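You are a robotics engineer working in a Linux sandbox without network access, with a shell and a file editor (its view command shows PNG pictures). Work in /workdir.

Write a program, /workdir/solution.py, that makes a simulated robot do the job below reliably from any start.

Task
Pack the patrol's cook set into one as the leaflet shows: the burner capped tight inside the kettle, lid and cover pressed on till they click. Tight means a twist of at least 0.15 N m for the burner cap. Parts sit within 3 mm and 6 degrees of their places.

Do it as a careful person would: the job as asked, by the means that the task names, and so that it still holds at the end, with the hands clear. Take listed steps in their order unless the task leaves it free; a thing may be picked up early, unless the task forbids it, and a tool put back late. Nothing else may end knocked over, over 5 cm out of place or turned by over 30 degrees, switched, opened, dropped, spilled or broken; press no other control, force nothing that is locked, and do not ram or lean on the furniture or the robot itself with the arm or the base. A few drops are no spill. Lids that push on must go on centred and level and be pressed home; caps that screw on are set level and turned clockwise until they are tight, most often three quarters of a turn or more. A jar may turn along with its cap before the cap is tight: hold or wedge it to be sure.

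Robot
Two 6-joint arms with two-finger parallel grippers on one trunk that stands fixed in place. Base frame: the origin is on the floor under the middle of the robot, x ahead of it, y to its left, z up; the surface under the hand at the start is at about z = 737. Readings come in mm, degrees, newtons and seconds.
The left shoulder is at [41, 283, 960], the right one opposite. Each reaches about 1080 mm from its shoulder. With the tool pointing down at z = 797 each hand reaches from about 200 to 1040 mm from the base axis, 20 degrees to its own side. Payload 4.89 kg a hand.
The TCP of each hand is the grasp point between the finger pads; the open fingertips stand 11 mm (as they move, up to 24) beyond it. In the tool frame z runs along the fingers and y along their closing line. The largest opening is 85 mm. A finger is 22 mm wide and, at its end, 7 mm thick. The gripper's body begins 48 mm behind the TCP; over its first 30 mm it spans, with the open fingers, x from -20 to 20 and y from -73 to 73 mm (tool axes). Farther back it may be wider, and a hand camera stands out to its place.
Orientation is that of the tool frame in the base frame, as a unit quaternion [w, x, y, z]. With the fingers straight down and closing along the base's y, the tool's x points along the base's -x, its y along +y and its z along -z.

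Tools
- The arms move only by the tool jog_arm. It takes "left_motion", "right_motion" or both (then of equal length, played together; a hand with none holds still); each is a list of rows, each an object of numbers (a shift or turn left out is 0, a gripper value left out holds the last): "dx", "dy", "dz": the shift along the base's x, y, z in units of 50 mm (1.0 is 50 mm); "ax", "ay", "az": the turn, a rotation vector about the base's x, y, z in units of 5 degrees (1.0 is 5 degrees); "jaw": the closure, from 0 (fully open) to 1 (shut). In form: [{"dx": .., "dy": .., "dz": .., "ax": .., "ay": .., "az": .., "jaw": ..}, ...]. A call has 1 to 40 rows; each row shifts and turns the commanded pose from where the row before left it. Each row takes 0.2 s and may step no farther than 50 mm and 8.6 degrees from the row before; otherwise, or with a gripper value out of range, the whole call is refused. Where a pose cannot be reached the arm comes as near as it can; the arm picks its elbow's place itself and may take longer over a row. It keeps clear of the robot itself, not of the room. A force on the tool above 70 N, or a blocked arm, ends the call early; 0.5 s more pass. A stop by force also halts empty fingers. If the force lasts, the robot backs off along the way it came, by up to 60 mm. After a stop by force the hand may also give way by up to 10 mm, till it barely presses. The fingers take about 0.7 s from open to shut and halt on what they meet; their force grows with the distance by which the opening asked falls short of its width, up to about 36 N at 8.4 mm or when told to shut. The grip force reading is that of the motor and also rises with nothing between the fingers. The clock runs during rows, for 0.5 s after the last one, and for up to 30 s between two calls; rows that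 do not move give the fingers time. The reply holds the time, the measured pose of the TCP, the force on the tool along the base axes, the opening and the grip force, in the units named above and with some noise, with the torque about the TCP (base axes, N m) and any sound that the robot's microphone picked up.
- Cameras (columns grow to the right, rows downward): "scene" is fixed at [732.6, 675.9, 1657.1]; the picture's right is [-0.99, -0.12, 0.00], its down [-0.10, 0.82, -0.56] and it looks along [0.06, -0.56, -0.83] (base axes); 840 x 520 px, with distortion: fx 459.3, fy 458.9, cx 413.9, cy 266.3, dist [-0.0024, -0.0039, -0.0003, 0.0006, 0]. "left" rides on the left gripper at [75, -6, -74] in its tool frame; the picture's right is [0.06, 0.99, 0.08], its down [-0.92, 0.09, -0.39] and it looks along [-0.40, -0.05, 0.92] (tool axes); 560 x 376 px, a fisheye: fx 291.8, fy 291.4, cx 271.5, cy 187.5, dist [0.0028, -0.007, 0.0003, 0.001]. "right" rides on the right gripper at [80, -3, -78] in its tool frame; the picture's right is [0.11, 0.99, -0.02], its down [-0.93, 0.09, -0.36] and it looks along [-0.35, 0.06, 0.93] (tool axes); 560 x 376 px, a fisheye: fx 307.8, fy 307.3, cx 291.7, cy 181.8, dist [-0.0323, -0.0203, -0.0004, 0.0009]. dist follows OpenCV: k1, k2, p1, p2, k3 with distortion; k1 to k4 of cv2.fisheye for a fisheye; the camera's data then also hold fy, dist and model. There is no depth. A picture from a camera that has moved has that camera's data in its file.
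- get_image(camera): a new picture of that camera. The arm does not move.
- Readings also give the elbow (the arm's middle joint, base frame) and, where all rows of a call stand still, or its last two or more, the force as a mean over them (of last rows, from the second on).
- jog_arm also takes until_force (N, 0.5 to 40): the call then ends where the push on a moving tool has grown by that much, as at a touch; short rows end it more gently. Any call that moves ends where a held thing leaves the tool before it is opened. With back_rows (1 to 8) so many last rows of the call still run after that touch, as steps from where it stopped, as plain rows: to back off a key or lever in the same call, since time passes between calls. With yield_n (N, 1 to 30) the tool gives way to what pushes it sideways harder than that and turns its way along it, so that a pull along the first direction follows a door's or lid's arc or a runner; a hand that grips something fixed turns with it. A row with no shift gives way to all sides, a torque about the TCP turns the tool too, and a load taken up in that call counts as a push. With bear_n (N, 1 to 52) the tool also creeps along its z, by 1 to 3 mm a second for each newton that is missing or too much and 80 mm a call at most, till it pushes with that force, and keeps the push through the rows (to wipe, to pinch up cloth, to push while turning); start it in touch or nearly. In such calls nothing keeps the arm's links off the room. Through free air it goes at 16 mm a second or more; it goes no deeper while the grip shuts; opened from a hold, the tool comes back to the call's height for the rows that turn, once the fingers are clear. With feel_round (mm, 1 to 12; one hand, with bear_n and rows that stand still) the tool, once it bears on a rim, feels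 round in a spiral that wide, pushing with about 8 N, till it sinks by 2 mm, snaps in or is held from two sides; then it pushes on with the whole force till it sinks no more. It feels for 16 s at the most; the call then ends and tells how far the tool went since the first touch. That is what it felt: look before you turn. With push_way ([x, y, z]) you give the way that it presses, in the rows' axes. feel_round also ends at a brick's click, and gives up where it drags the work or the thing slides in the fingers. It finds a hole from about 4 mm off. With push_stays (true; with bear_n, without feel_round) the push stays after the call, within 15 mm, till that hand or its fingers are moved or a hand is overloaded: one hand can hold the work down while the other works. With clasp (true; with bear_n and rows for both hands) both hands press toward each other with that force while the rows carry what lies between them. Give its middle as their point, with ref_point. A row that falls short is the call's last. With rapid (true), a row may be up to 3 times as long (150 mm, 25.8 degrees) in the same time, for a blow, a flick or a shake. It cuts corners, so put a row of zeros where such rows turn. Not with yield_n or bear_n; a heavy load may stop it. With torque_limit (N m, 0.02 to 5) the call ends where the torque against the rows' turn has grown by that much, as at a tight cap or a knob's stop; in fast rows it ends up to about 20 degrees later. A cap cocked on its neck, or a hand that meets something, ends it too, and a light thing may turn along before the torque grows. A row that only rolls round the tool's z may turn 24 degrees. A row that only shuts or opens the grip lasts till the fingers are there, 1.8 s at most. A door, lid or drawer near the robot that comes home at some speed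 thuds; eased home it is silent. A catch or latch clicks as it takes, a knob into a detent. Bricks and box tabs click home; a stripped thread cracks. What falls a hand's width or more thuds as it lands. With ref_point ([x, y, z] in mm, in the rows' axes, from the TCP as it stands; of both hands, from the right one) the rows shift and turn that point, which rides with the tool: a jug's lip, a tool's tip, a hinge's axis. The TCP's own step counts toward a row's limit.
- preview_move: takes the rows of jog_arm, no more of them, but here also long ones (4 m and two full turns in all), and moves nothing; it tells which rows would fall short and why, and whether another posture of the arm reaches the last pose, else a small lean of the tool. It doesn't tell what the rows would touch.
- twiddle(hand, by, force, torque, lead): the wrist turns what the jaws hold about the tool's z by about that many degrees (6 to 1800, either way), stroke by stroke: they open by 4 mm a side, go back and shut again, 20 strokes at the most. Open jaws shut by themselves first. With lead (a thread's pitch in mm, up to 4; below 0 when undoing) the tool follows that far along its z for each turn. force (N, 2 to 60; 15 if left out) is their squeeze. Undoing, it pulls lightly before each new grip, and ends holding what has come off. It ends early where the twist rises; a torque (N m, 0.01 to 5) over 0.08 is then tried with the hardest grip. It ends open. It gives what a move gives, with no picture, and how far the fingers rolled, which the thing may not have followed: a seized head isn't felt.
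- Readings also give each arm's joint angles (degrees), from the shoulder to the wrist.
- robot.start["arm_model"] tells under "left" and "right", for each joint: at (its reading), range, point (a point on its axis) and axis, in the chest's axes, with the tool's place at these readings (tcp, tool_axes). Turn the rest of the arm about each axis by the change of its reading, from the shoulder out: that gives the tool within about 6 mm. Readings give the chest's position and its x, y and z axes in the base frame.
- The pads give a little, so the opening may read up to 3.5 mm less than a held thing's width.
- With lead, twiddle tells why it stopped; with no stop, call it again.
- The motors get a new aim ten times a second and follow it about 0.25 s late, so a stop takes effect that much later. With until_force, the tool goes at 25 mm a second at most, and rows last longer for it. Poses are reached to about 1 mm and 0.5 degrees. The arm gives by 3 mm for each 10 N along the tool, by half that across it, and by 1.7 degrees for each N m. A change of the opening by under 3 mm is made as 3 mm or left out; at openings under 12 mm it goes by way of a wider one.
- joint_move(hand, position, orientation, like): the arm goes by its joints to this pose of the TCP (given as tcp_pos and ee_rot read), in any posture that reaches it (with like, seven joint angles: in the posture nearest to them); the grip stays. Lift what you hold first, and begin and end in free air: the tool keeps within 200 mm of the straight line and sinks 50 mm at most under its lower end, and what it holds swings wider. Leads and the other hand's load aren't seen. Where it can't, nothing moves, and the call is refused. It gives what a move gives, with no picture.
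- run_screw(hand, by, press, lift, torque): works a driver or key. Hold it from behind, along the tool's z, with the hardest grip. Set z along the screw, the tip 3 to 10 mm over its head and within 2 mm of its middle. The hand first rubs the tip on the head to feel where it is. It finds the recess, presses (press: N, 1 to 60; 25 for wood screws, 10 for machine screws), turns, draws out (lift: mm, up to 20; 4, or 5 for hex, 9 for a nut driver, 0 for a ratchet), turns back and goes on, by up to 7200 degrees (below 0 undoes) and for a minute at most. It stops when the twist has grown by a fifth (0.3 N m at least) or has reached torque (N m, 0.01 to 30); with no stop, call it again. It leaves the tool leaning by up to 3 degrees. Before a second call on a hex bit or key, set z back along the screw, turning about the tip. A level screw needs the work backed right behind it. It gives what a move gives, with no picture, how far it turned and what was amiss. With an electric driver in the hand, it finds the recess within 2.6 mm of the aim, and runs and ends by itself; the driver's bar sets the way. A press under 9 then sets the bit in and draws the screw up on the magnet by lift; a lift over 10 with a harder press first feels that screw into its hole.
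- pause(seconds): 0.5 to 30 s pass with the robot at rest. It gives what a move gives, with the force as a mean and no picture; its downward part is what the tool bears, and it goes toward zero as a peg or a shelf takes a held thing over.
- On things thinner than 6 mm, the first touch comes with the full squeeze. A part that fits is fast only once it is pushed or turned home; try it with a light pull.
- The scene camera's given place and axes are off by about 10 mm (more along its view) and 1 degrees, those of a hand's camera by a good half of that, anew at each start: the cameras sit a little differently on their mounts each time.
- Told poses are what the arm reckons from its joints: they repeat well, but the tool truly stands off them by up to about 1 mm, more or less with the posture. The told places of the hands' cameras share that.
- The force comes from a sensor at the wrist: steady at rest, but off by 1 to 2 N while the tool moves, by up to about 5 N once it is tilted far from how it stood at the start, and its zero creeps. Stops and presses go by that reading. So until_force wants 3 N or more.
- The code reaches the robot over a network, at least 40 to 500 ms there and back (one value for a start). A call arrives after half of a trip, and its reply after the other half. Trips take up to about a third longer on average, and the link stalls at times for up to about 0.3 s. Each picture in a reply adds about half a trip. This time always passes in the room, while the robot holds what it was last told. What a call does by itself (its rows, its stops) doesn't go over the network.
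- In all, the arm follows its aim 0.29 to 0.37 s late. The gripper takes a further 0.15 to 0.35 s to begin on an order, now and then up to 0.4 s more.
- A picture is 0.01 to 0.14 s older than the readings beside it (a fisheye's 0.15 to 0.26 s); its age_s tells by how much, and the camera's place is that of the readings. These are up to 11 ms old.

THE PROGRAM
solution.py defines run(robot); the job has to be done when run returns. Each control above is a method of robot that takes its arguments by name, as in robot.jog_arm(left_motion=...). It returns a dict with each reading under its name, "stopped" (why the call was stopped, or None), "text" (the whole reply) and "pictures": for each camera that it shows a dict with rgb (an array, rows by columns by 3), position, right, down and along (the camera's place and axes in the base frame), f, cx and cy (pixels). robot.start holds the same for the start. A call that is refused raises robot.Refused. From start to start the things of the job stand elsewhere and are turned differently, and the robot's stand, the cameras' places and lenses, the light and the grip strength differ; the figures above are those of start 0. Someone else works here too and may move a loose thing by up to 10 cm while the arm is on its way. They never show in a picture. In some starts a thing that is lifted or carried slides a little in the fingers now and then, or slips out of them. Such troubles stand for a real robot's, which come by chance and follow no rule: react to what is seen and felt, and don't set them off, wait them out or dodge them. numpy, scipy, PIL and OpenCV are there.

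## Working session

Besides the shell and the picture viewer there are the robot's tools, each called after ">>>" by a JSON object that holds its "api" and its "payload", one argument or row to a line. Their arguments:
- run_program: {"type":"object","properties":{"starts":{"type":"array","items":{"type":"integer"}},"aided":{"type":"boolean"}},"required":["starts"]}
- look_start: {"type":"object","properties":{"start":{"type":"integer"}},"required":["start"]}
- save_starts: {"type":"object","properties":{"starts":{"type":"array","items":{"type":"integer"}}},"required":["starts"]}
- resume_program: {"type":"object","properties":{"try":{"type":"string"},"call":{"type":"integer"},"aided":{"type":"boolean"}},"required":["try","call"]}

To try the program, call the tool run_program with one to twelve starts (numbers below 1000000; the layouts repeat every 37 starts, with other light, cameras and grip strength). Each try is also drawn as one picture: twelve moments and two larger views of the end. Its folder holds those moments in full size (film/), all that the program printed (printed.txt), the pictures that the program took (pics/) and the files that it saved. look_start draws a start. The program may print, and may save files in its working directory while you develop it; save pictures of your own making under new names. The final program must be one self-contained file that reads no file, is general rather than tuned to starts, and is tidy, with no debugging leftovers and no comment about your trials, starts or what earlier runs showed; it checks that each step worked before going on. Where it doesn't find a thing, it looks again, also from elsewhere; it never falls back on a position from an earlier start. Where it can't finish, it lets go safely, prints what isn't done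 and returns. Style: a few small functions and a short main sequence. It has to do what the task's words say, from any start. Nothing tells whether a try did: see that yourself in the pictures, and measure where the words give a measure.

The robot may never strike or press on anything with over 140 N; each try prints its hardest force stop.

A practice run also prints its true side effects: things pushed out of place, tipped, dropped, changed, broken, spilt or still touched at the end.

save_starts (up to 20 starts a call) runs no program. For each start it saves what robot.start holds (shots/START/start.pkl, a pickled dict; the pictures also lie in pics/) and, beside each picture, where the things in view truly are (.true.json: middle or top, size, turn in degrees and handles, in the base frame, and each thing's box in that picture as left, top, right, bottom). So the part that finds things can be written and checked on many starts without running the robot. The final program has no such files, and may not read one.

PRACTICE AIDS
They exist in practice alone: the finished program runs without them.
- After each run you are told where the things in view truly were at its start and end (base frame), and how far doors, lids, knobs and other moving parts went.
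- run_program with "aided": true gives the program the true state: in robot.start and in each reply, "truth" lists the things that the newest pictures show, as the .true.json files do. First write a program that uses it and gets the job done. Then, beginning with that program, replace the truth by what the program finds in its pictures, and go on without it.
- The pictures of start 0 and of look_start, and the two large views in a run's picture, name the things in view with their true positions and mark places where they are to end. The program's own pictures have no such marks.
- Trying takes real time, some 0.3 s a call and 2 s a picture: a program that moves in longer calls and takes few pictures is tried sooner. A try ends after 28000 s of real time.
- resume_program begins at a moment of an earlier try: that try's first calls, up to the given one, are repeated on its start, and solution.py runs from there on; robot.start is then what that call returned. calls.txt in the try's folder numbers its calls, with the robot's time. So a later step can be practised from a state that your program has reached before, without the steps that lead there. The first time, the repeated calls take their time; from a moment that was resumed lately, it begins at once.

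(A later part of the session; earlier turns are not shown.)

```bash
cd /workdir && ls && wc -l cand.py main.py solution.py && diff main.py solution.py && diff main.py cand.py
```

```text
__pycache__
audit.py
cal0.pkl
cal1.pkl
cand.py
dev.py
ds.py
ed.py
exp
geo.pkl
hist.py
main.py
mont.py
pics
runs
sh.sh
shots
solution.py
start0
summ.py
t_270.py
t_270b.py
t_area.py
t_burn.py
t_cap.py
t_col.py
t_crop.py
t_det.py
t_face.py
t_fall.py
t_far.py
t_find.py
t_geo.py
t_geo2.py
t_geo3.py
t_glance.py
t_hand.py
t_hist.py
t_ink.py
t_jump.py
t_leaf.py
t_leaf2.py
t_lie.py
t_loc.py
t_mc.py
t_mid.py
t_moved.py
t_noise.py
t_plan.py
t_reach.py
t_rims.py
t_room.py
t_scr.py
t_slide.py
t_slide2.py
t_slip.py
t_stack.py
t_stand.py
t_thr.py
t_tilt.py
t_tilt2.py
t_top.py
t_turn.py
t_wall.py
t_when.py
tab.py
tab2.py
tr.sh
truth.py
v
vis0.py
vis1.py
which.py
  1242 cand.py
  1189 main.py
  1189 solution.py
  3620 total
7a8
> from contextlib import suppress
25a27
> LEVEL = 0, 0                             # a tilt, as angles about x and y
124a127,130
> def tilt_by(degrees):
>     return Rotation.from_rotvec([*degrees, 0], degrees=True)
> 
> 
158a165,170
>     def seen_from(self, lie):
>         """The same view in the frame of a thing that lies like this (its foot and its tilt)."""
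>         view, back = copy(self), tilt_by(-lie[3:])
>         view.position, view.axes = back.apply(self.position - lie[:3]), back.apply(self.axes)
>         return view
> 
382,383c394,395
< class Grasp(namedtuple('Grasp', 'arm part depth twist side lean')):
<     """A way to hold a part: yaw from the arm's heading, side of the wall, outward lean."""
---
> class Grasp(namedtuple('Grasp', 'arm part depth twist side lean tilt', defaults=[LEVEL])):
>     """A way to hold a part: yaw from the arm's heading, side of the wall, outward lean, tilt of the part."""
386,387c398,399
<         """The hand's pose with the part upright at foot, after a slide (shift, tilt) in the fingers."""
<         part, yaw = self.part, self.arm.heading(foot) + self.twist
---
>         """The hand's pose with the part at foot, after a slide (shift, tilt) in the fingers."""
>         part, yaw, tilt = self.part, self.arm.heading(foot) + self.twist, tilt_by(self.tilt)
389c401
<         pinched = foot + np.r_[self.side * part.wall * unit(yaw + 90), part.height - depth]
---
>         pinched = foot + tilt.apply([*self.side * part.wall * unit(yaw + 90), part.height - depth])
391c403
<         rotation = attitude([yaw, self.lean, 0]) * Rotation.from_rotvec([*-slide[3:], 0], degrees=True)
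---
>         rotation = tilt * attitude([yaw, self.lean, 0]) * tilt_by(-slide[3:])
410c422
<             held = self.pose(part.foot, slide)
---
>             held = self._replace(tilt=LEVEL).pose(part.foot, slide)
611,613c623,624
<     def rim_views(self, arm):
<         """Views from above each side of the stand, in which the rims of the nested pots stand apart."""
<         middle = self.parts['stand'].foot
---
>     def views_over(self, arm, middle, height):
>         """Views from above each side of a place, in which the rims of nested pots stand apart."""
615c626
<             self.go(arm, np.r_[middle[:2], self.z + 130, yaw, 0, 0])
---
>             self.go(arm, np.r_[middle[:2], self.z + height, yaw, 0, 0])
661c672
< def choose_grasp(bench, arms, part, depth, twist):
---
> def choose_grasp(bench, arms, part, depth, twist, tilt=LEVEL):
669c680
<         grasps = [Grasp(arm, part, part.deep if lean else depth, turn, side, lean)
---
>         grasps = [Grasp(arm, part, part.deep if lean else depth, turn, side, lean, tilt)
685c696
<     above = pose + (grasp.depth + 7) * UP
---
>     above = grasp._replace(depth=-7).pose(part.foot)
787c798
<     turned = [grasp._replace(twist=twist) for twist in range(-160, 161, 10)]
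---
>     turned = [grasp._replace(twist=twist, tilt=LEVEL) for twist in range(-160, 161, 10)]
806,807c817,818
<         elif apart(arm.pose, placing.pose(foot)) < 15:
<             part.foot = foot
---
>         else:
>             recover(bench, bench.parts[part.name], placing.foot(), foot)
891a903,944
> # ---------------------------------------------------------------- large parts that have fallen
> 
> def locate_tilted(bench, views, part, near, tilt):
>     """How the part lies (its foot and its tilt) if it is near here and tilted about so; and the score of that."""
>     def best_in_plane(lie, span, step):
>         grid = grid_between([-span - part.radius] * 2, [span + part.radius] * 2, step)
>         feet = lie[:3] + grid.reshape(-1, 2) @ tilt_by(lie[3:]).as_matrix().T[:2]
>         sunk = (apart(feet, stand.foot) < stand.radius / 2) & (feet[:, 2] < bench.z + part.seat + 2 * part.drop - 6)
>         score = match([view.seen_from(lie) for view in views], shape, grid).ravel() * ~sunk
>         return np.r_[feet[score.argmax()], lie[3:]], score.max()
> 
>     stand, shape = bench.parts['stand'], replace(part, rings=part.rims, foot=np.zeros(3))
>     planes = [np.r_[near[:2], bench.z + height, tilt] for height in range(-20, 130, 8)]
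>     guess, _ = max((best_in_plane(plane, 100, 3.) for plane in planes), key=lambda found: found[1])
>     lie = fit(views, part.rims, lambda view, lie: view.seen_from(lie).project(outline(part.rims)),
>               guess, [15] * 5, (6, 5, 4, 4, 3, 3, 3, 2, 2, 2, 1.5, 1.5, 1, 1))
>     return lie, best_in_plane(lie, 5, 1.)[1]
> 
> 
> def recover(bench, part, near, place):
>     """Looks for a part that slipped near here on its way to a place; takes it off another that it has landed on."""
>     def step(twist):
>         with suppress(Hopeless):
>             return bench.look_round()
>         views = list(bench.views_over(arm, near, 230))
>         part.foot = place.copy()
>         if locate(views, part, 8)[1] > 1.5 * SEEN:
>             return True
>         tilts = [tilt for tilt in grid_between((-48, -48), (49, 49), 12).reshape(-1, 2) if np.hypot(*tilt) < 55]
>         lie, score = max((locate_tilted(bench, views, part, near, tilt) for tilt in tilts), key=lambda found: found[1])
>         if score < 1.3 * SEEN:
>             raise Hopeless(f'the {part.name} was not found right side up after its fall')
>         part.foot = lie[:3]
>         if (spot := free_spot(bench, part, arm, place)) is None:
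>             raise Hopeless(f'there is no room to set the {part.name} down')
>         perched = replace(part, depth=part.deep, drop=0)
>         transfer(bench, choose_grasp(bench, [arm], perched, part.deep, twist, tuple(lie[3:])), spot)
> 
>     arm = bench.working
>     persist(bench, part, step)
> 
> 
1159c1212
<         bench.measure(list(bench.rim_views(arm)), [stand, *pots])
---
>         bench.measure(list(bench.views_over(arm, stand.foot, 130)), [stand, *pots])
```

```bash
cd /workdir && sed -n 1,420p cand.py
```

```text
"""Packs the cook set: nests the pots, caps the burner in the kettle, presses lid and cover on.

Every part is round, so the hand cameras find it by its circular edges.
Units are mm, degrees and newtons. A pose is [x, y, z, yaw, pitch, roll] of the TCP;
with all angles zero the fingers point straight down and the camera is on the robot's side.
"""
from collections import namedtuple
from contextlib import suppress
from copy import copy
from dataclasses import dataclass, replace

import cv2
import numpy as np
from scipy.ndimage import maximum_filter1d
from scipy.signal import fftconvolve
from scipy.spatial import ConvexHull
from scipy.spatial.transform import Rotation

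DOWN = Rotation.from_quat([0, 1, 0, 0])
UP = np.array([0, 0, 1, 0, 0, 0.])
REACH = 804         # longest usable stretch from shoulder to wrist
GRIP_RANGE = 1050   # farthest from the shoulder that a leaning hand picks a part up
SEEN = .25          # match score from which a part counts as found ...
CLEARLY_SEEN = .6   # ... and from which a single circle does
ALLOWANCES = np.linspace(1.1, 2.9, 10)   # how far off centre a part may stay, from the first try to the last
AXES = np.arange(0, 180, 12)             # directions tried for a part that lies on its side
LEVEL = 0, 0                             # a tilt, as angles about x and y
BILLIES = 'large billy', 'medium billy', 'small billy'
GREEN, BRASS, GREY, ANY = (-1.25, 1, 0), (0, 1, -1.25), (0, -1, 1.3), (0, 0, 0)
# The small parts have one smooth face and one patterned face, which tell which way up they are.
SMOOTH_TOP = {'burner': False, 'flame ring': False, 'cap': True, 'simmer ring': True}


class Trouble(Exception):
    """A step did not turn out as it should, and may be tried again."""


class Hopeless(Exception):
    """The job cannot be finished."""


@dataclass(eq=False)
class Part:
    name: str
    host: str        # the part that it is centred on
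    radius: float
    height: float
    seat: float      # height of its foot over the table when it is set in its place
    wall: float      # radius of the wall to pinch; 0 for a grip across the middle
    width: float     # its thickness between the fingers
    depth: float     # how far the fingertips reach below its top to pack it ...
    deep: float      # ... and to move it about on the table
    tint: tuple      # weights of red, green and blue whose sum its colour makes positive
    rings: list      # edges as (radius, height, 1 if brighter outside, -1 if darker, else 0)
    drop: float = 0  # height from which it slides home where the fingers have no room to follow
    leeway: float = 4         # how much thinner than its width it may measure in the fingers
    foot: np.ndarray = None   # where the middle of its underside was last seen

    def resize(self, factor):
        for size in ('radius', 'height', 'seat', 'wall', 'width', 'depth', 'deep'):
            setattr(self, size, getattr(self, size) * factor)
        self.rings = [(r * factor, h * factor, sign) for r, h, sign in self.rings]

    @property
    def rims(self):
        """The edges that neither its wall nor its contents can hide."""
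        return [ring for ring in self.rings if ring[1] > 8]

    @property
    def disc(self):
        """A copy of a small part to look for and to grip when it may lie any way up."""
        return replace(self, width=max(self.width, 48), leeway=36, rings=[(.96 * self.radius, self.height, 0)])


def cook_set():
    """The parts at their nominal size, in the leaflet's order."""
    return [
        Part('stand', '', 82.8, 48, 0, 80.8, 3, 16, 16, GREEN,
             [(82.6, 47.2, 0), (80.8, 48.1, 1), (79, 5.6, -1)]),
        Part('large billy', 'stand', 77, 51.9, 3.85, 75, 3, 12.5, 16, GREY,
             [(77, 52, -1), (75.2, 51.1, 1), (73.1, 5.3, -1)], drop=7),
        Part('medium billy', 'stand', 71.3, 55.9, 7.7, 69, 3, 12.5, 16, GREY,
             [(71.2, 56, -1), (69.5, 55, 1), (67.3, 5.3, -1)], drop=7),
        Part('small billy', 'stand', 65.5, 59.6, 11.55, 63.1, 3, 12.5, 16, GREY,
             [(65.4, 59.6, -1), (63.7, 58.6, 1), (61.5, 5.3, -1)], drop=7),
        Part('kettle', 'stand', 59.7, 59.6, 15.4, 44.9, 3, 8, 9, GREY,
             [(44.6, 60.6, 1), (47, 60.8, -1), (25.9, 5.2, -1)]),
        Part('burner', 'kettle', 24, 25, 19.25, 0, 41, 7, 7.5, BRASS,
             [(18.1, 25.9, 1), (19.8, 26.4, -1), (24.1, 18.8, 0)]),
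        Part('flame ring', 'burner', 16.4, 17.4, 34.7, 0, 31.2, 6.5, 13, GREY,
             [(10.3, 18.5, 1), (15.7, 18.4, -1)]),
        Part('cap', 'burner', 24, 19.6, 39.9, 0, 47.7, 8, 15, GREY,
             [(22.5, 20.3, -1), (23.9, 19, 1)]),
        Part('simmer ring', 'cap', 28, 13.5, 45.5, 0, 56, 6.5, 10, BRASS,
             [(11.3, 14.6, 1), (27.2, 14.4, 0)], drop=7.5),
        Part('lid', 'kettle', 47.6, 22.1, 70.5, 0, 20.6, 11, 11, GREY,
             [(10.6, 21.7, 1), (47.8, 9.2, 0)]),
        Part('cover', 'stand', 86.4, 74.6, 43.5, 0, 30.5, 19, 19, GREEN,
             [(14.9, 75, 0), (81.3, 53.5, 0)]),
    ]


# ---------------------------------------------------------------- geometry

def unit(angle):
    return np.array([np.cos(np.radians(angle)), np.sin(np.radians(angle))])


def apart(a, b):
    """Horizontal distance."""
    return np.linalg.norm(a[..., :2] - b[..., :2], axis=-1)


def grid_between(low, high, step):
    return np.moveaxis(np.mgrid[low[0]:high[0]:step, low[1]:high[1]:step], 0, -1)


def attitude(pose):
    return Rotation.from_euler('ZYX', pose[-3:], degrees=True) * DOWN


def angles(rotation, near_yaw):
    yaw, pitch, roll = (rotation * DOWN.inv()).as_euler('ZYX', degrees=True)
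    return near_yaw + (yaw - near_yaw + 180) % 360 - 180, pitch, roll


def tilt_by(degrees):
    return Rotation.from_rotvec([*degrees, 0], degrees=True)


def row_between(start, end):
    turn = (attitude(end) * attitude(start).inv()).as_rotvec(degrees=True)
    return dict(zip(('dx', 'dy', 'dz', 'ax', 'ay', 'az'), np.r_[(end - start)[:3] / 50, turn / 5].tolist()))


def outline(rings):
    """Points round each ring, from the middle of the part's foot."""
    circle = unit(np.arange(0, 360, 6)).T
    return np.array([np.c_[r * circle, np.full(len(circle), h)] for r, h, _ in rings])


def fingertip(gap):
    """How far the fingertips stand beyond the TCP at this opening."""
    return np.interp(gap, [0, 26, 40, 51, 65, 75, 85], [23.5, 23.3, 21.9, 20, 17, 14.3, 10.8])


# ---------------------------------------------------------------- seeing

class View:
    """A picture of a hand's fisheye camera; `error` is the turn and shift of its mount."""

    def __init__(self, picture, error):
        self.picture, self.error = picture, error
        self.position = np.array(picture['position'])
        self.axes = np.array([picture[axis] for axis in ('right', 'down', 'along')])
        self.centre = np.array([picture['cx'], picture['cy']])
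        self.image = cv2.GaussianBlur(np.float32(picture['rgb']), (0, 0), .6)

    def filtered(self, tint):
        """The same view, showing only how strong this colour is: grey edges vanish in it."""
        view = copy(self)
        view.image = np.dstack([self.image @ np.float32(np.sign(tint))] * 3)
        return view

    def seen_from(self, lie):
        """The same view in the frame of a thing that lies like this (its foot and its tilt)."""
        view, back = copy(self), tilt_by(-lie[3:])
        view.position, view.axes = back.apply(self.position - lie[:3]), back.apply(self.axes)
        return view

    def project(self, points, error=None):
        error = self.error if error is None else error
        axes = Rotation.from_rotvec(error[:3], degrees=True).as_matrix() @ self.axes
        rays = (points - self.position) @ axes.T + error[3:]
        across = np.hypot(rays[..., :1], rays[..., 1:2]) + 1e-9
        theta = np.arctan2(across, rays[..., 2:])
        theta *= np.polyval([*self.picture['dist'][::-1], 1], np.minimum(theta, 1.2) ** 2)
        return rays[..., :2] * theta / across * [self.picture['f'], self.picture['fy']] + self.centre

    def shows(self, pixels):
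        inside = ((pixels > 2) & (pixels < np.array(self.image.shape[1::-1]) - 3)).all(-1)
        return inside & (apart(pixels, self.centre) < .95 * self.picture['f'])

    def sample(self, pixels):
        return cv2.remap(self.image, np.float32(pixels), None, cv2.INTER_CUBIC,
                         borderMode=cv2.BORDER_REPLICATE)

    def from_above(self, grid, z):
        """Colours, edges (complex, of length below 1) and coverage of a level plane."""
        pixels = self.project(np.dstack([grid, np.full(grid.shape[:2], z)]))
        covered = self.shows(pixels) & (apart(grid, self.position) < 330 + .5 * (self.position[2] - z))
        colours = cv2.GaussianBlur(self.sample(pixels), (0, 0), .7)
        slope = np.gradient(colours, axis=0) + 1j * np.gradient(colours, axis=1)
        return colours, slope * (covered / np.sqrt((abs(slope) ** 2).sum(2) + 25))[..., None], covered

    def edges_near(self, pixels, normals, signs, blur):
        """For each pixel, the distance along its normal to an edge, and that edge's clearness."""
        steps = np.linspace(-2.5, 2.5, int(10 * blur) | 1) * blur
        lines = pixels[:, None] + normals[:, None] * steps[:, None]
        beside = normals[:, None, ::-1] * [1, -1]
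        slope = np.gradient(np.mean([self.sample(lines + k * beside) for k in (-1, 0, 1)], 0), steps, axis=1)
        energy = (slope ** 2).sum(2) * (slope.sum(2) * signs[:, None] >= 0) * np.exp(-.5 * (steps / blur) ** 2)
        return energy ** 2 @ steps / ((energy ** 2).sum(1) + 1e-9), energy.max(1) / (energy.max(1) + 30)


def mean_edges(views, grid, z):
    """The edges that the views agree on in a level plane, as complex numbers of twice their angle."""
    _, edges, covered = zip(*(view.from_above(grid, z) for view in views))
    return sum((edge ** 2).sum(2) for edge in edges) / np.minimum(sum(covered) + 1, len(views))


def ring_kernel(radius, order):
    """Averages round a circle, turning each value back by `order` times its direction."""
    span = np.arange(-int(radius) - 3, int(radius) + 4)
    offsets = -(span[:, None] + 1j * span)
    weights = np.exp(-(abs(offsets) - radius) ** 2 / .7)
    return weights / weights.sum() * np.exp(-1j * order * np.angle(offsets))


def match(views, part, grid, slack=1):
    """How well, from 0 to 1, the views show the part standing at each grid point."""
    def round_circle(field, radius, order=0):
        return fftconvolve(field, ring_kernel(radius / (grid[1, 0, 0] - grid[0, 0, 0]), order), 'same').real

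    total = coverage = 0
    for view in views:
        score = 0
        for radius, height, sign in part.rings:
            colours, edges, covered = view.from_above(grid, part.foot[2] + height)
            edge = round_circle((edges ** 2).sum(2), radius, 2)
            if sign:
                edge = (edge + sign * round_circle(edges.sum(2) / 3 ** .5, radius, 1)) / 2
            score = score + edge / len(part.rings)
        tint = round_circle(covered * (colours @ part.tint) / (abs(colours).mean(2) + 20), .82 * radius)
        total = total + cv2.dilate(score + 3 * np.minimum(tint, 0), np.ones((slack, slack)))
        coverage = coverage + round_circle(covered, radius)
    return total / np.maximum(coverage + .2, 1)


def match_lying(views, part, grid):
    """Like match, for each of the AXES: a part on its side shows two pairs of straight edges."""
    span, pairs = np.arange(-40, 41, grid[1, 0, 0] - grid[0, 0, 0]), []
    sizes = part.height / 2, part.radius
    for (across, along), height, yaws in ((sizes, 1.6, AXES), (sizes[::-1], 1.1, AXES + 90)):
        turns = np.exp(-1j * np.radians(yaws))[:, None, None]
        offsets = (span[:, None] + 1j * span) * turns
        weights = np.exp(-(abs(offsets.real) - across) ** 2 / 3) * (abs(offsets.imag) < .8 * along)
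        lines = (mean_edges(views, grid, part.foot[2] + height * part.radius) * turns ** 2).real
        pairs.append(fftconvolve(lines, weights / weights.sum((1, 2), keepdims=True), 'same', axes=(1, 2)))
    return np.sqrt(np.maximum(pairs, 0).prod(0))


def fit(views, rings, pixels_of, guess, spread, blurs):
    """Adjusts the parameters of pixels_of(view, parameters) till the rings lie on edges."""
    signs, spread = np.array(rings)[:, 2:], np.array(spread)
    change = np.zeros(len(guess))
    for blur in blurs:
        normal_matrix, pull = np.eye(len(guess)) * blur ** 2, -change * blur ** 2
        for view in views:
            now = guess + spread * change
            pixels = pixels_of(view, now)
            shown = view.shows(pixels)
            if not shown.any():
                continue
            normals = (np.roll(pixels, -1, 1) - np.roll(pixels, 1, 1))[shown][:, ::-1] * [-1, 1]
            normals /= np.linalg.norm(normals, axis=1, keepdims=True)
            misses, clearness = view.edges_near(pixels[shown], normals, (signs * shown)[shown], blur)
            slopes = np.array([((pixels_of(view, now + nudge) - pixels)[shown] * normals).sum(1) * 1e3
                               for nudge in np.diag(spread) * 1e-3])
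            weighted = slopes * clearness / (1 + (2 * misses / blur) ** 2)
            normal_matrix += weighted @ slopes.T
            pull += weighted @ misses
        change += np.linalg.solve(normal_matrix, pull)
    return guess + spread * change


def locate(views, part, span):
    """Where the views show the part, within span of its last place, and how well."""
    border = span + part.radius + 5
    grid = grid_between(part.foot - border, part.foot + border, 1.)
    score = np.where(apart(grid, part.foot) < span, match(views, part, grid), -1)
    guess = np.r_[grid.reshape(-1, 2)[score.argmax()], part.foot[2]]
    foot = fit(views, part.rings, lambda view, foot: view.project(outline(part.rings) + foot),
               guess, [5, 5, 1], (2, 1.5, 1.5, 1, 1, 1))
    return foot[:2], score.max()


# ---------------------------------------------------------------- moving

class Arm:
    """One of the robot's arms, moved by absolute poses."""

    def __init__(self, robot, side):
        self.robot, self.side, self.reply = robot, side, robot.start
        self.sign = 1 if side == 'left' else -1
        self.base = np.add(robot.start['arm_model'][side]['point'][0], robot.start['chest position'])
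        self.aim = self.pose   # the commanded pose, from which the next rows start
        self.heard = ''
        camera, to_tool = robot.start['pictures'][side], attitude(self.aim).inv()
        self.camera_place = to_tool.apply(camera['position'] - self.aim[:3])
        self.sight_behind = np.degrees(camera['cy'] / camera['fy'] + np.arcsin(to_tool.apply(camera['along'])[0]))
        self.camera_error = np.zeros(6)

    def read(self, name):
        return self.reply[f'{self.side}_{name}']

    @property
    def pose(self):
        position = np.array(self.read('tcp_pos'))
        rotation = Rotation.from_quat(np.roll(self.read('ee_rot'), -1))
        return np.r_[position, angles(rotation, self.heading(position))]

    def heading(self, point):
        """Direction of the arm's plane with the hand over this point: the middle of its yaws."""
        x, y = point[:2] - self.base[:2]
        return np.degrees(np.arctan2(y, x) + self.sign * np.arcsin(133 / np.hypot(x, y)))

    def twist_along(self, start, end):
        """The yaw from the heading, within the wrist's range, that best points from start to end."""
        x, y = end[:2] - start[:2]
        return np.clip((np.degrees(np.arctan2(y, x)) - self.heading(end) + 180) % 360 - 180, -160, 160)

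    def stretch(self, pose):
        """Distance from the shoulder to the first wrist joint in this pose."""
        along = attitude(pose).apply([0, 0, 1])
        wrist = pose[:3] - 242 * along
        normal = np.r_[unit(self.heading(wrist) + 90), 0]
        link = np.cross(along, normal)
        span = wrist - 100 * link / np.linalg.norm(link) - self.base
        return np.linalg.norm(span - normal * (span @ normal))

    def within_reach(self, pose):
        pose = np.array(pose, float)
        while self.stretch(pose) > REACH + 3:
            pose[:2] -= 2 * unit(self.heading(pose))
        return pose

    def play(self, poses, step=40, gap=None, rest=2, **limits):
        """Goes through the poses, setting the opening on the way; returns why it stopped, if it did."""
        way = [self.aim]
        for start, end in zip([self.aim, *poses], poses):
            count = int(max(np.linalg.norm((end - start)[:3]) / step, abs(end - start)[3:].sum() / min(step, 8))) + 1
            way += [self.within_reach(pose) for pose in np.linspace(start, end, count + 1)[1:]]
        rows = [row_between(a, b) for a, b in zip(way, way[1:])] + [{'dx': 0} for _ in range(rest)]
        if gap is not None:
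            rows[0]['jaw'] = float(max(1 - gap / 85, 0))
        for first in range(0, len(rows), 40):
            self.reply = self.robot.jog_arm(**{f'{self.side}_motion': rows[first:first + 40]}, **limits)
            self.heard += str(self.reply.get('heard') or '')
            if self.reply['stopped'] or 'out of reach' in self.reply['text']:
                self.aim = self.pose
                return self.reply['stopped'] or 'out of reach'
        miss = self.pose - way[-1]
        pushing = miss[2] > 1 and self.read('ft_force')[2] > 2
        self.aim = way[-1] + (.5 * miss if poses and not pushing else 0)

    def move(self, *poses, **options):
        if stopped := self.play(poses, **options):
            raise Trouble(stopped)

    def travel(self, pose, height, **options):
        """Goes to the pose, crossing over at this height at least; the opening changes only up there."""
        if self.aim[2] < height - 3:
            self.move(self.aim + UP * (height - self.aim[2]))
        self.move(pose + UP * max(height - pose[2], 0), **options)
        if pose[2] < height:
            self.move(pose)

    def settle(self, pose):
        """Goes to a pose nearby as exactly as the arm can."""
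        for _ in range(5):
            if np.linalg.norm((self.pose - pose) * [1, 1, .5, .5, .3, .3]) > .45:
                self.move(pose)

    def feel(self, pose, slowly=10):
        """Goes down toward the pose, the last part slowly, till it touches; returns the height left."""
        heights = np.arange(0, np.clip(self.aim[2] - pose[2], 1, slowly), 1.2)[::-1]
        self.play([pose + height * UP for height in heights], step=2.5, rest=0, until_force=3.5)
        return self.pose[2] - pose[2]

    def push(self, force):
        """Changes the downward push to this force, making up for the way the arm gives."""
        give = np.r_[.083 * unit(self.heading(self.aim)), .58, 0, 0, 0]
        for share in (.7, 1):
            self.play([self.aim - share * give * (force - self.read('ft_force')[2])], step=4)

    def open_to(self, gap):
        self.play([], gap=gap, rest=4)

    def look(self):
        return View(self.robot.get_image(camera=self.side)['pictures'][self.side], self.camera_error)


class Grasp(namedtuple('Grasp', 'arm part depth twist side lean tilt', defaults=[LEVEL])):
    """A way to hold a part: yaw from the arm's heading, side of the wall, outward lean, tilt of the part."""

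    def pose(self, foot, slide=np.zeros(5)):
        """The hand's pose with the part at foot, after a slide (shift, tilt) in the fingers."""
        part, yaw, tilt = self.part, self.arm.heading(foot) + self.twist, tilt_by(self.tilt)
        depth = self.depth - 5 * np.sin(np.radians(self.lean))
        pinched = foot + tilt.apply([*self.side * part.wall * unit(yaw + 90), part.height - depth])
        pad = slide[:3] + [-6 * np.sign(self.lean), 0, fingertip(part.width)]
        rotation = tilt * attitude([yaw, self.lean, 0]) * tilt_by(-slide[3:])
        return np.r_[pinched - rotation.apply(pad), angles(rotation, yaw)]

    def foot(self):
        """Where the held part's foot is now."""
        pose, hand = self.pose(self.part.foot), self.arm.aim
        return hand[:3] + (attitude(hand) * attitude(pose).inv()).apply(self.part.foot - pose[:3])

    def reaches(self, foot):
        return self.arm.stretch(self.pose(foot)) < REACH

    def holds(self):
        return max(1.2, self.part.width - self.part.leeway) < self.arm.read('finger_gap') < self.part.width + 4

    def seen_slide(self):
        """How the part lies in the fingers, by the hand's camera."""
        view, hand, part = self.arm.look(), self.arm.pose, self.part
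```

```bash
cd /workdir && sed -n 420,850p cand.py
```

```text
        def pixels_of(_, slide):
            held = self._replace(tilt=LEVEL).pose(part.foot, slide)
            turn = (attitude(held) * attitude(hand).inv()).as_matrix()
            return view.project((outline(part.rings) + part.foot - held[:3]) @ turn + hand[:3])

        tilt = part.radius / 20
        return fit([view], part.rings, pixels_of, np.zeros(5), [.3, .5, 3, tilt, tilt],
                   (8, 6, 4, 3, 2, 2, 1.5, 1.5, 1, 1))


# ---------------------------------------------------------------- the table and what stands on it

class Bench:
    """Knows where the parts are, and finds them again."""
    GRID = grid_between((330, -830), (1200, 830), 2.5)

    def __init__(self, robot):
        self.arms = [Arm(robot, 'left'), Arm(robot, 'right')]
        self.working = self.arms[0]
        self.parts = {part.name: part for part in cook_set()}
        self.stack = [self.parts['stand']]
        self.z = 740.     # the table's rough height, till it is seen and felt
        self.areas = []
        for part in self.parts.values():
            part.foot = np.array([0, 0, self.z])

    def standing(self, but=()):
        """Rows of x, y, radius and top of the parts."""
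        return np.array([[*part.foot[:2], part.radius, part.foot[2] + part.height]
                         for part in self.parts.values() if part not in but])

    def room(self, points, but=()):
        """Distance from each point to each part."""
        others = self.standing(but)
        return apart(points[..., None, :], others) - others[:, 2]

    def nested(self, part):
        """Whether the part has been set into the stand."""
        return part.foot[2] > self.z + 1

    def note(self, part, place):
        """Takes down a part's new place; what is packed in it has moved along."""
        shift = np.r_[place - part.foot[:2], 0]
        for each in self.stack[self.stack.index(part):] if part in self.stack else [part]:
            each.foot = each.foot + shift

    def visible(self, part):
        """A copy of the part with those of its edges that show."""
        return replace(part, rings=part.rims if part in self.stack[:-1] else part.rings)

    def nearest_arm(self, part):
        return min(self.arms, key=lambda arm: apart(arm.base, part.foot))

    def park(self, but=None):
        for arm in self.arms:
            aside = np.array([480, 640 * arm.sign, self.z + 300, 0, 0, 0])
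            if arm is not but and apart(arm.pose, aside) > 20:
                arm.travel(aside, self.z + 150, step=45)

    def go(self, arm, pose, gap=85):
        """Takes the empty hand to a pose, over the parts and with the other hand out of its way."""
        self.park(but=arm)
        self.working = arm
        arm.travel(pose, max(self.z + 105, self.standing()[:, 3].max() + 35), gap=gap)

    def overviews(self, yaw):
        """Views from high up that cover the table."""
        for arm in self.arms:
            for x, y, lean in ((560, 150, 0), (700, 120, 0), (860, 180, -15),
                               (860, 480, -15), (660, 500, 0), (500, 450, 0)):
                self.go(arm, np.array([x + 10 * arm.sign, y * arm.sign, self.z + 345, yaw * arm.sign, lean, 0]))
                yield arm.look()

    def find(self, views, parts, slack=1):
        """Places the parts where the views show them best; returns those that they don't show."""
        scores = {part: match(views, part, self.GRID, slack) for part in parts}
        while scores:
            best = max(scores, key=lambda part: scores[part].max())
            if scores[best].max() < SEEN:
                break
            self.note(best, self.GRID.reshape(-1, 2)[scores.pop(best).argmax()])
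            for part, score in scores.items():
                score[apart(self.GRID, best.foot) < best.radius + part.radius - 10] = 0
        return list(scores)

    def calibrate(self, views, parts, z_spread, blurs):
        """Fits the cameras' mounts, the table's height, the set's size and the parts' places."""
        rings = [ring for part in parts for ring in part.rims]
        owners = [index for index, part in enumerate(parts) for _ in part.rims]
        points, (left, right) = outline(rings), (arm.camera_error for arm in self.arms)

        def feet(values):
            return np.c_[values[14:].reshape(-1, 2), np.full(len(parts), values[12])]

        def pixels_of(view, values):
            return view.project(points * values[13] + feet(values)[owners, None],
                                values[:6] if view.error is left else values[6:12])

        guess = np.r_[left, right, self.z, 1, np.ravel([part.foot[:2] for part in parts])]
        spread = [1, 1, 1, 6, 6, 6] * 2 + [z_spread, .03] + [10, 10] * len(parts)
        values = fit(views, rings, pixels_of, guess, spread, blurs)
        left[:], right[:], self.z = values[:6], values[6:12], values[12]
        for part, foot in zip(parts, feet(values)):
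            part.foot = foot
        for part in self.parts.values():
            part.foot[2] = self.z
            part.resize(values[13])

    def outline_areas(self, views):
        """Marks what is surely table: the parts' spread, and from there up to the near edge and the ends."""
        def votes(angle, span=200):
            before = (rims @ unit(angle)).min() + 10 - self.GRID @ unit(angle)
            return np.histogram(before, span // 5, (0, span), weights=(lines * np.exp(-2j * np.radians(angle))).real)[0]

        def to_edge(points, angle, span=200):
            edge = (rims @ unit(angle)).min() - max(5 * votes(angle, span).argmax() - 35, 0)
            return np.vstack([points, points - np.outer(points @ unit(angle) - edge, unit(angle))])

        lines = mean_edges(views, self.GRID, self.z)
        rims = np.vstack([outline([(r, 0, 0)])[0, :, :2] + [x, y] for x, y, r, _ in self.standing()])
        ahead = max(np.arange(-40, 40, .25), key=lambda angle: votes(angle).max())
        middle = to_edge(rims, ahead)
        lines *= self.GRID @ unit(ahead) > (middle @ unit(ahead)).min()
        ends = [to_edge(middle[middle @ unit(angle) < (rims @ unit(angle)).min() + 200], angle, 300)
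                for angle in (ahead - 90, ahead + 90)]
        self.areas = [ConvexHull(points).equations for points in (middle, *ends)]

    def inside(self, points):
        """How far each point lies inside what is surely table."""
        return -np.min([(points @ area[:, :2].T + area[:, 2]).max(-1) for area in self.areas], 0)

    def spots(self, radius):
        """Places where a thing of this radius stands wholly on the table."""
        points = self.GRID[::3, ::3].reshape(-1, 2)
        return points[self.inside(points) > radius - 2]

    def touch_table(self, arm):
        spots = self.spots(30)
        cost = np.maximum(60 - self.room(spots).min(1), 0) * 20 + abs(apart(spots, arm.base) - 700)
        for _ in range(3):
            spot = spots[cost.argmin()]
            pose = np.r_[spot, self.z + fingertip(0), arm.heading(spot), 0, 0]
            self.go(arm, pose + 90 * UP, gap=0)
            if arm.feel(pose + 18 * UP, slowly=1) < 3 and arm.feel(pose - 22 * UP, slowly=40) > 3:
                return arm.pose[2] - fingertip(0)
            cost[apart(spots, spot) < 120] = np.inf
        raise Hopeless('the table top could not be felt')

    def views_around(self, arm):
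        """Close views of a part from all sides, which show how the camera sits on the hand."""
        part = min(self.parts.values(), key=lambda part: abs(apart(part.foot, arm.base) - 600) - 2 * part.radius)
        for yaw in arm.heading(part.foot) + np.linspace(-150, 150, 5):
            self.go(arm, np.r_[part.foot[:2] + 25 * unit(yaw), self.z + 125, yaw, 0, 0])
            yield arm.look()

    def survey(self):
        """Finds all parts. The billies differ by size alone, so the others give the scale first."""
        parts, views = list(self.parts.values()), []
        distinct = [self.parts[name] for name in ('stand', 'cover', 'lid', 'simmer ring', 'flame ring')]
        for yaw in (0, 40, -40):
            views += self.overviews(yaw)
            missing = self.find(views, distinct, slack=4)
            if len(missing) < 3:
                self.calibrate(views, [p for p in distinct if p not in missing], 10, (8, 8, 6, 6, 4, 4, 3, 2, 2))
                missing = self.find(views, parts)
            if not missing:
                break
        else:
            raise Hopeless('not found: ' + ', '.join(part.name for part in missing))
        self.outline_areas(views)
        heights = []
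        for arm in self.arms[::-1]:
            heights.append(self.touch_table(arm))
            views += self.views_around(arm)
        self.z = np.mean(heights) if np.ptp(heights) < 3 else min(heights)
        self.calibrate(views, parts, .01, (10, 8, 6, 4, 3, 2, 2, 1.5, 1.5, 1, 1))

    def look_round(self, but=None, first_yaw=0):
        """Finds the loose parts anew, and the stand by the innermost billy in it; returns the views."""
        loose = [part for part in self.parts.values() if part not in (*self.stack, but)]
        pot = self.visible(self.stack[:4][-1])
        for part in loose:
            part.foot[2] = self.z
        views = []
        for yaw in (first_yaw, 40):
            views += self.overviews(yaw)
            if not (missing := self.find(views, loose + [pot])):
                for part in self.stack:
                    self.note(part, pot.foot[:2])
                return views
        raise Hopeless('not found upright on the table: ' + ', '.join(part.name for part in missing))

    def close_view(self, arm, part):
        """A view from straight above the part, with the hand leaning so that all of it shows."""
        top = part.foot[2] + part.height
        z = max(top + 2.6 * part.radius, self.standing()[:, 3].max() + 115)
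        lean = max(np.degrees(np.arctan2(part.radius + 14, z - top)) - arm.sight_behind, 0)
        turns = [[yaw, lean, 0] for yaw in arm.heading(part.foot) + arm.sign * np.arange(0, 161, 20)]
        poses = [np.r_[[*part.foot[:2], z] - attitude(turn).apply(arm.camera_place), turn] for turn in turns]
        self.go(arm, min(poses, key=lambda pose: max(arm.stretch(pose), REACH)))
        return arm.look()

    def views_over(self, arm, middle, height):
        """Views from above each side of a place, in which the rims of nested pots stand apart."""
        for yaw in arm.heading(middle) + np.arange(-135, 136, 90):
            self.go(arm, np.r_[middle[:2], self.z + height, yaw, 0, 0])
            yield arm.look()

    def measure(self, views, parts):
        """Takes down where close views show the parts; it is trouble if one has moved."""
        for part in parts:
            if part in self.stack and part.tint != GREY:
                silhouette = replace(part, rings=[(*max(part.rings)[:2], -1)], tint=ANY)
                place, score = locate([view.filtered(part.tint) for view in views], silhouette, 12)
            else:
                place, score = locate(views, self.visible(part), 8)
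            if score < (SEEN / 2 if self.nested(part) else SEEN):
                self.look_round()
                raise Trouble(f'the {part.name} was not where it had been')
            self.note(part, place)

    def confirm(self, arm, *parts):
        """Measures the parts from straight above the first."""
        self.measure([self.close_view(arm, parts[0])], parts)

    def check_way(self, arm, start, end):
        """Looks down on the loose parts beside a way, and closer at those that seem to have been moved."""
        way = np.linspace(start, end, 12)
        self.go(arm, np.array([640, way[:, 1].mean(), self.z + 345, 0, 0, 0]))
        view = arm.look()
        for part in self.parts.values():
            loose = part not in self.stack and not self.nested(part)
            if loose and apart(way, part.foot).min() < part.radius + 220 and locate([view], part, 8)[1] < SEEN:
                self.confirm(self.nearest_arm(part), part)


# ---------------------------------------------------------------- handling

def clearance(bench, grasp, foot):
    """Least distance of the open fingers, the gripper and its camera from the other parts."""
    half, tip = grasp.part.width / 2 + 8, fingertip(grasp.part.width)
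    sections = [(0, 11, half + 7), (20, 12, half + 13), (38, 14, half + 17), (48, 19, half + 32),
                (62, 20, 72), (95, 38, 30), (150, 42, 30), (200, 42, 30), (260, 60, 40)]
    hull = [[x * deep, y * wide, tip - up] for up, deep, wide in sections for x in (-1, 0, 1) for y in (-1, 1)]
    hull += [[x, y, -55] for x in (65, 100) for y in (-22, 22)]
    pose, others = grasp.pose(foot), bench.standing(but=[grasp.part])
    points = (attitude(pose).apply(hull) + pose[:3])[:, None]
    others = others[apart(others, foot) > 25]
    return np.maximum(apart(points, others) - others[:, 2], points[..., 2] - others[:, 3]).min(initial=99)


def choose_grasp(bench, arms, part, depth, twist, tilt=LEVEL):
    """The most upright grasp that one of the arms reaches, clear of the neighbours and near this twist."""
    lifted = np.r_[part.foot[:2], bench.z + 95]
    if bench.nested(part) and part.wall:
        depth = part.depth - part.drop
    elif bench.nested(part):   # a cocked part is level across the way that it is off centre
        depth, twist = part.depth, bench.working.twist_along(part.foot, bench.parts[part.host].foot) + twist / 4
    for lean in (0, 10, 18, 26, 34, 42):
        grasps = [Grasp(arm, part, part.deep if lean else depth, turn, side, lean, tilt)
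                  for arm in arms for turn in range(-160, 161, 10) for side in (-1, 1)
                  if not lean or abs(turn) > 120]
        gaps = {grasp: clearance(bench, grasp, part.foot) for grasp in grasps if grasp.reaches(lifted)}
        if max(gaps.values(), default=0) > 2:
            return max((grasp for grasp in gaps if gaps[grasp] > 2),
                       key=lambda grasp: 6 * min(gaps[grasp], 14) - .5 * abs(grasp.twist - twist)
                       - .3 * max(grasp.arm.stretch(grasp.pose(lifted)), 600)
                       - 200 * (bench.nested(part) and grasp.arm is not bench.working))
    raise Trouble(f'no hand can get at the {part.name}')


def grip(bench, grasp):
    """Takes hold of the part, after a last look at whether it still stands there."""
    arm, part = grasp.arm, grasp.part
    pose = grasp.pose(part.foot)
    above = grasp._replace(depth=-7).pose(part.foot)
    bench.go(arm, above, gap=max(part.width + (4.5 if bench.nested(part) else 13), 13))
    arm.settle(above)
    if not bench.nested(part):
        place, score = locate([arm.look()], part, 12)
        if score < SEEN / 2 or apart(place, part.foot) > 3.5:
            raise Trouble('it has moved')
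    if arm.feel(pose, slowly=1) > 2:
        raise Trouble('the fingers met something')
    arm.settle(pose)
    arm.open_to(0)
    if not grasp.holds():
        raise Trouble('the fingers did not close on it')


def route(bench, grasp, start, end, margin):
    """Places for the held part's foot: low over the bare table, and round the others or else over them."""
    def heights(points):
        gaps = np.maximum(bench.room(points, but=[part]) - part.radius - margin, 0)
        tops = bench.standing(but=[part])[:, 3] - gaps * (1 - grasp.lean / 60)
        sag = .45 * part.wall
        return tops.max(-1, initial=bench.z) + margin + sag

    part, vias = grasp.part, bench.spots(grasp.part.radius)
    vias = np.vstack([start, vias[apart(vias, grasp.arm.base) < 850]])
    cost = sum(apart(vias, place) * (heights(np.linspace(vias, place, 12)).mean(0) - bench.z + 20)
               for place in (start, end))
    via = vias[cost.argmin()]
    way = np.vstack([np.linspace(a, b, int(apart(a, b) / 20) + 2) for a, b in ((start, via), (via, end))])
    return np.c_[way, maximum_filter1d(heights(way), 3)]


def carry(bench, grasp, foot, margin=15):
    """Carries the held part to where it is about to enter its place."""
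    arm, start = grasp.arm, grasp.foot()
    way = route(bench, grasp, start[:2], foot[:2], margin)
    twists = np.linspace(arm.aim[3] - arm.heading(start), grasp.twist, len(way))
    poses = [grasp._replace(twist=twist).pose(place) for twist, place in zip(twists, way)]
    if grasp.part.radius < 40:
        poses.append(grasp.pose(foot) + (margin + 4) * UP)
    arm.move(*poses, step=24)


def setting_pose(grasp, foot, misjudged):
    """The hand's pose that sets the part upright at foot, allowing for how it has slid in the fingers."""
    slide, lever = grasp.seen_slide() - misjudged, np.radians(grasp.part.radius)
    if np.linalg.norm(slide * [1, 1, 0, lever, lever]) < 1.6:
        slide *= [0, 0, 1, 0, 0]   # too small to tell from noise
    slide[2] = max(slide[2], 0)
    return grasp.pose(foot, slide)


def goes_in(grasp, pose):
    """Lowers the held part to its drop above the pose; if it lands on a rim instead, lifts it clear again."""
    arm, drop = grasp.arm, grasp.part.drop
    if not grasp.holds():
        raise Trouble('it slipped out')
    arm.settle(pose + UP * (arm.aim[2] - pose[2]))
    arm.feel(pose + (drop or -5) * UP)
    height = arm.pose[2] - pose[2] - drop
    if not -4 < height < 14:
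        raise Trouble(f'it came to rest {height:.0f} mm off its height')
    if height > 2:
        arm.move(arm.aim + 5 * UP)
    elif grasp.part.wall:
        swing = .19 * drop * grasp.side * unit(pose[3] + 90)   # a pot that is let go lands nearer the hand
        arm.settle(pose + np.r_[-swing, height + drop + .3, 0, 0, 0])
    return height <= 2


def set_down(grasp, foot, misjudged):
    """Lowers the held part at foot till it touches, however it hangs in the fingers."""
    grasp.arm.feel(setting_pose(grasp, foot, misjudged) - 12 * UP, slowly=17)


def insert(grasp, foot, misjudged):
    """Lowers the held part into its place at foot, feeling round in widening circles for the way in."""
    along_pads = (grasp.seen_slide() - misjudged) * [1, 0, 1, 0, np.radians(grasp.part.radius)]
    circles = [(0, 0)], [(0, 0), *1.2 * unit(np.arange(0, 360, 60)).T], 2.4 * unit(np.arange(30, 360, 45)).T
    above = grasp.arm.aim
    for asides, allowed_slide in zip(circles, (2.5, 1.5, 1)):
        if not grasp.part.wall and np.linalg.norm(along_pads) > allowed_slide:
            raise Trouble('it has slid in the fingers')   # the camera cannot tell which way
        pose = setting_pose(grasp, foot, misjudged)
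        if any(goes_in(grasp, pose + np.r_[aside, 0, 0, 0, 0]) for aside in asides):
            return
        grasp.arm.move(above, step=10)
    raise Trouble('it would not go in')


def let_go(arm, rise):
    """Opens a little and draws the fingers off, then narrows them so that they catch nothing."""
    arm.open_to(max(arm.read('finger_gap') + 4.5, 13))
    arm.play([arm.aim + rise * UP], step=4)
    if arm.read('finger_gap') > 45:
        arm.open_to(40)


def transfer(bench, grasp, foot):
    """Picks the part up and sets it down at foot; if that fails, leaves it ready for another try."""
    arm, part = grasp.arm, grasp.part
    lifted = np.r_[foot[:2], bench.z + 95]
    turned = [grasp._replace(twist=twist, tilt=LEVEL) for twist in range(-160, 161, 10)]
    placing = min(turned, key=lambda other: abs(other.twist - grasp.twist) + .5 * abs(other.twist)
                  - 1e4 * other.reaches(lifted) - 40 * min(clearance(bench, other, foot), 8))
    if not placing.reaches(lifted):
        raise Trouble('its place is out of reach')
    grip(bench, grasp)
    misjudged = grasp.seen_slide()
    try:
        carry(bench, placing, foot)
        lower = insert if foot[2] > bench.z else set_down
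        lower(placing, foot, misjudged)
        part.foot = foot
    except Trouble:
        arm.open_to(0)
        if grasp.holds():
            carry(bench, grasp, part.foot, margin=35)
            set_down(grasp, part.foot, misjudged)
        elif part.name in SMOOTH_TOP:
            retrieve(bench, bench.parts[part.name])
        else:
            recover(bench, bench.parts[part.name], placing.foot(), foot)
        raise
    let_go(arm, grasp.depth + 3)


def persist(bench, part, step):
    """Repeats step(twist), with the hand turned otherwise each time, till it reports success."""
    for twist in (0, 40, -40, 80, -80, 20, -20, 60, -60, 0):
        try:
            if step(twist):
                return
        except Trouble as trouble:
            print(f'{part.name}: {trouble}; trying again')
            let_go(bench.working, 22)
    raise Hopeless(f'the {part.name} would not go to its place')


def free_spot(bench, part, arm, keep_clear):
    """A roomy place near the part that this arm reaches, off the place meant for the stand; else None."""
    spots = bench.spots(max(part.radius, 45))
    gap = np.minimum(bench.room(spots, but=[part]).min(1), apart(spots, keep_clear) - 85) - part.radius
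    usable = (gap > 10) & (abs(apart(spots, arm.base) - 650) < 205 + part.wall / 2)
    cost = apart(spots, part.foot) + 8 * np.maximum(45 - gap, 0)
    return np.r_[spots[usable][cost[usable].argmin()], bench.z] if usable.any() else None


def relocate(bench, part, twist, spot_for):
    """Moves a part across the table, to spot_for(arm), with an arm for which there is such a place."""
    arms = [arm for arm in bench.arms if spot_for(arm) is not None]
    if not arms:
        raise Hopeless(f'there is no room to set the {part.name} down')
    grasp = choose_grasp(bench, arms, part, part.deep, twist)
    spot = spot_for(grasp.arm)
```

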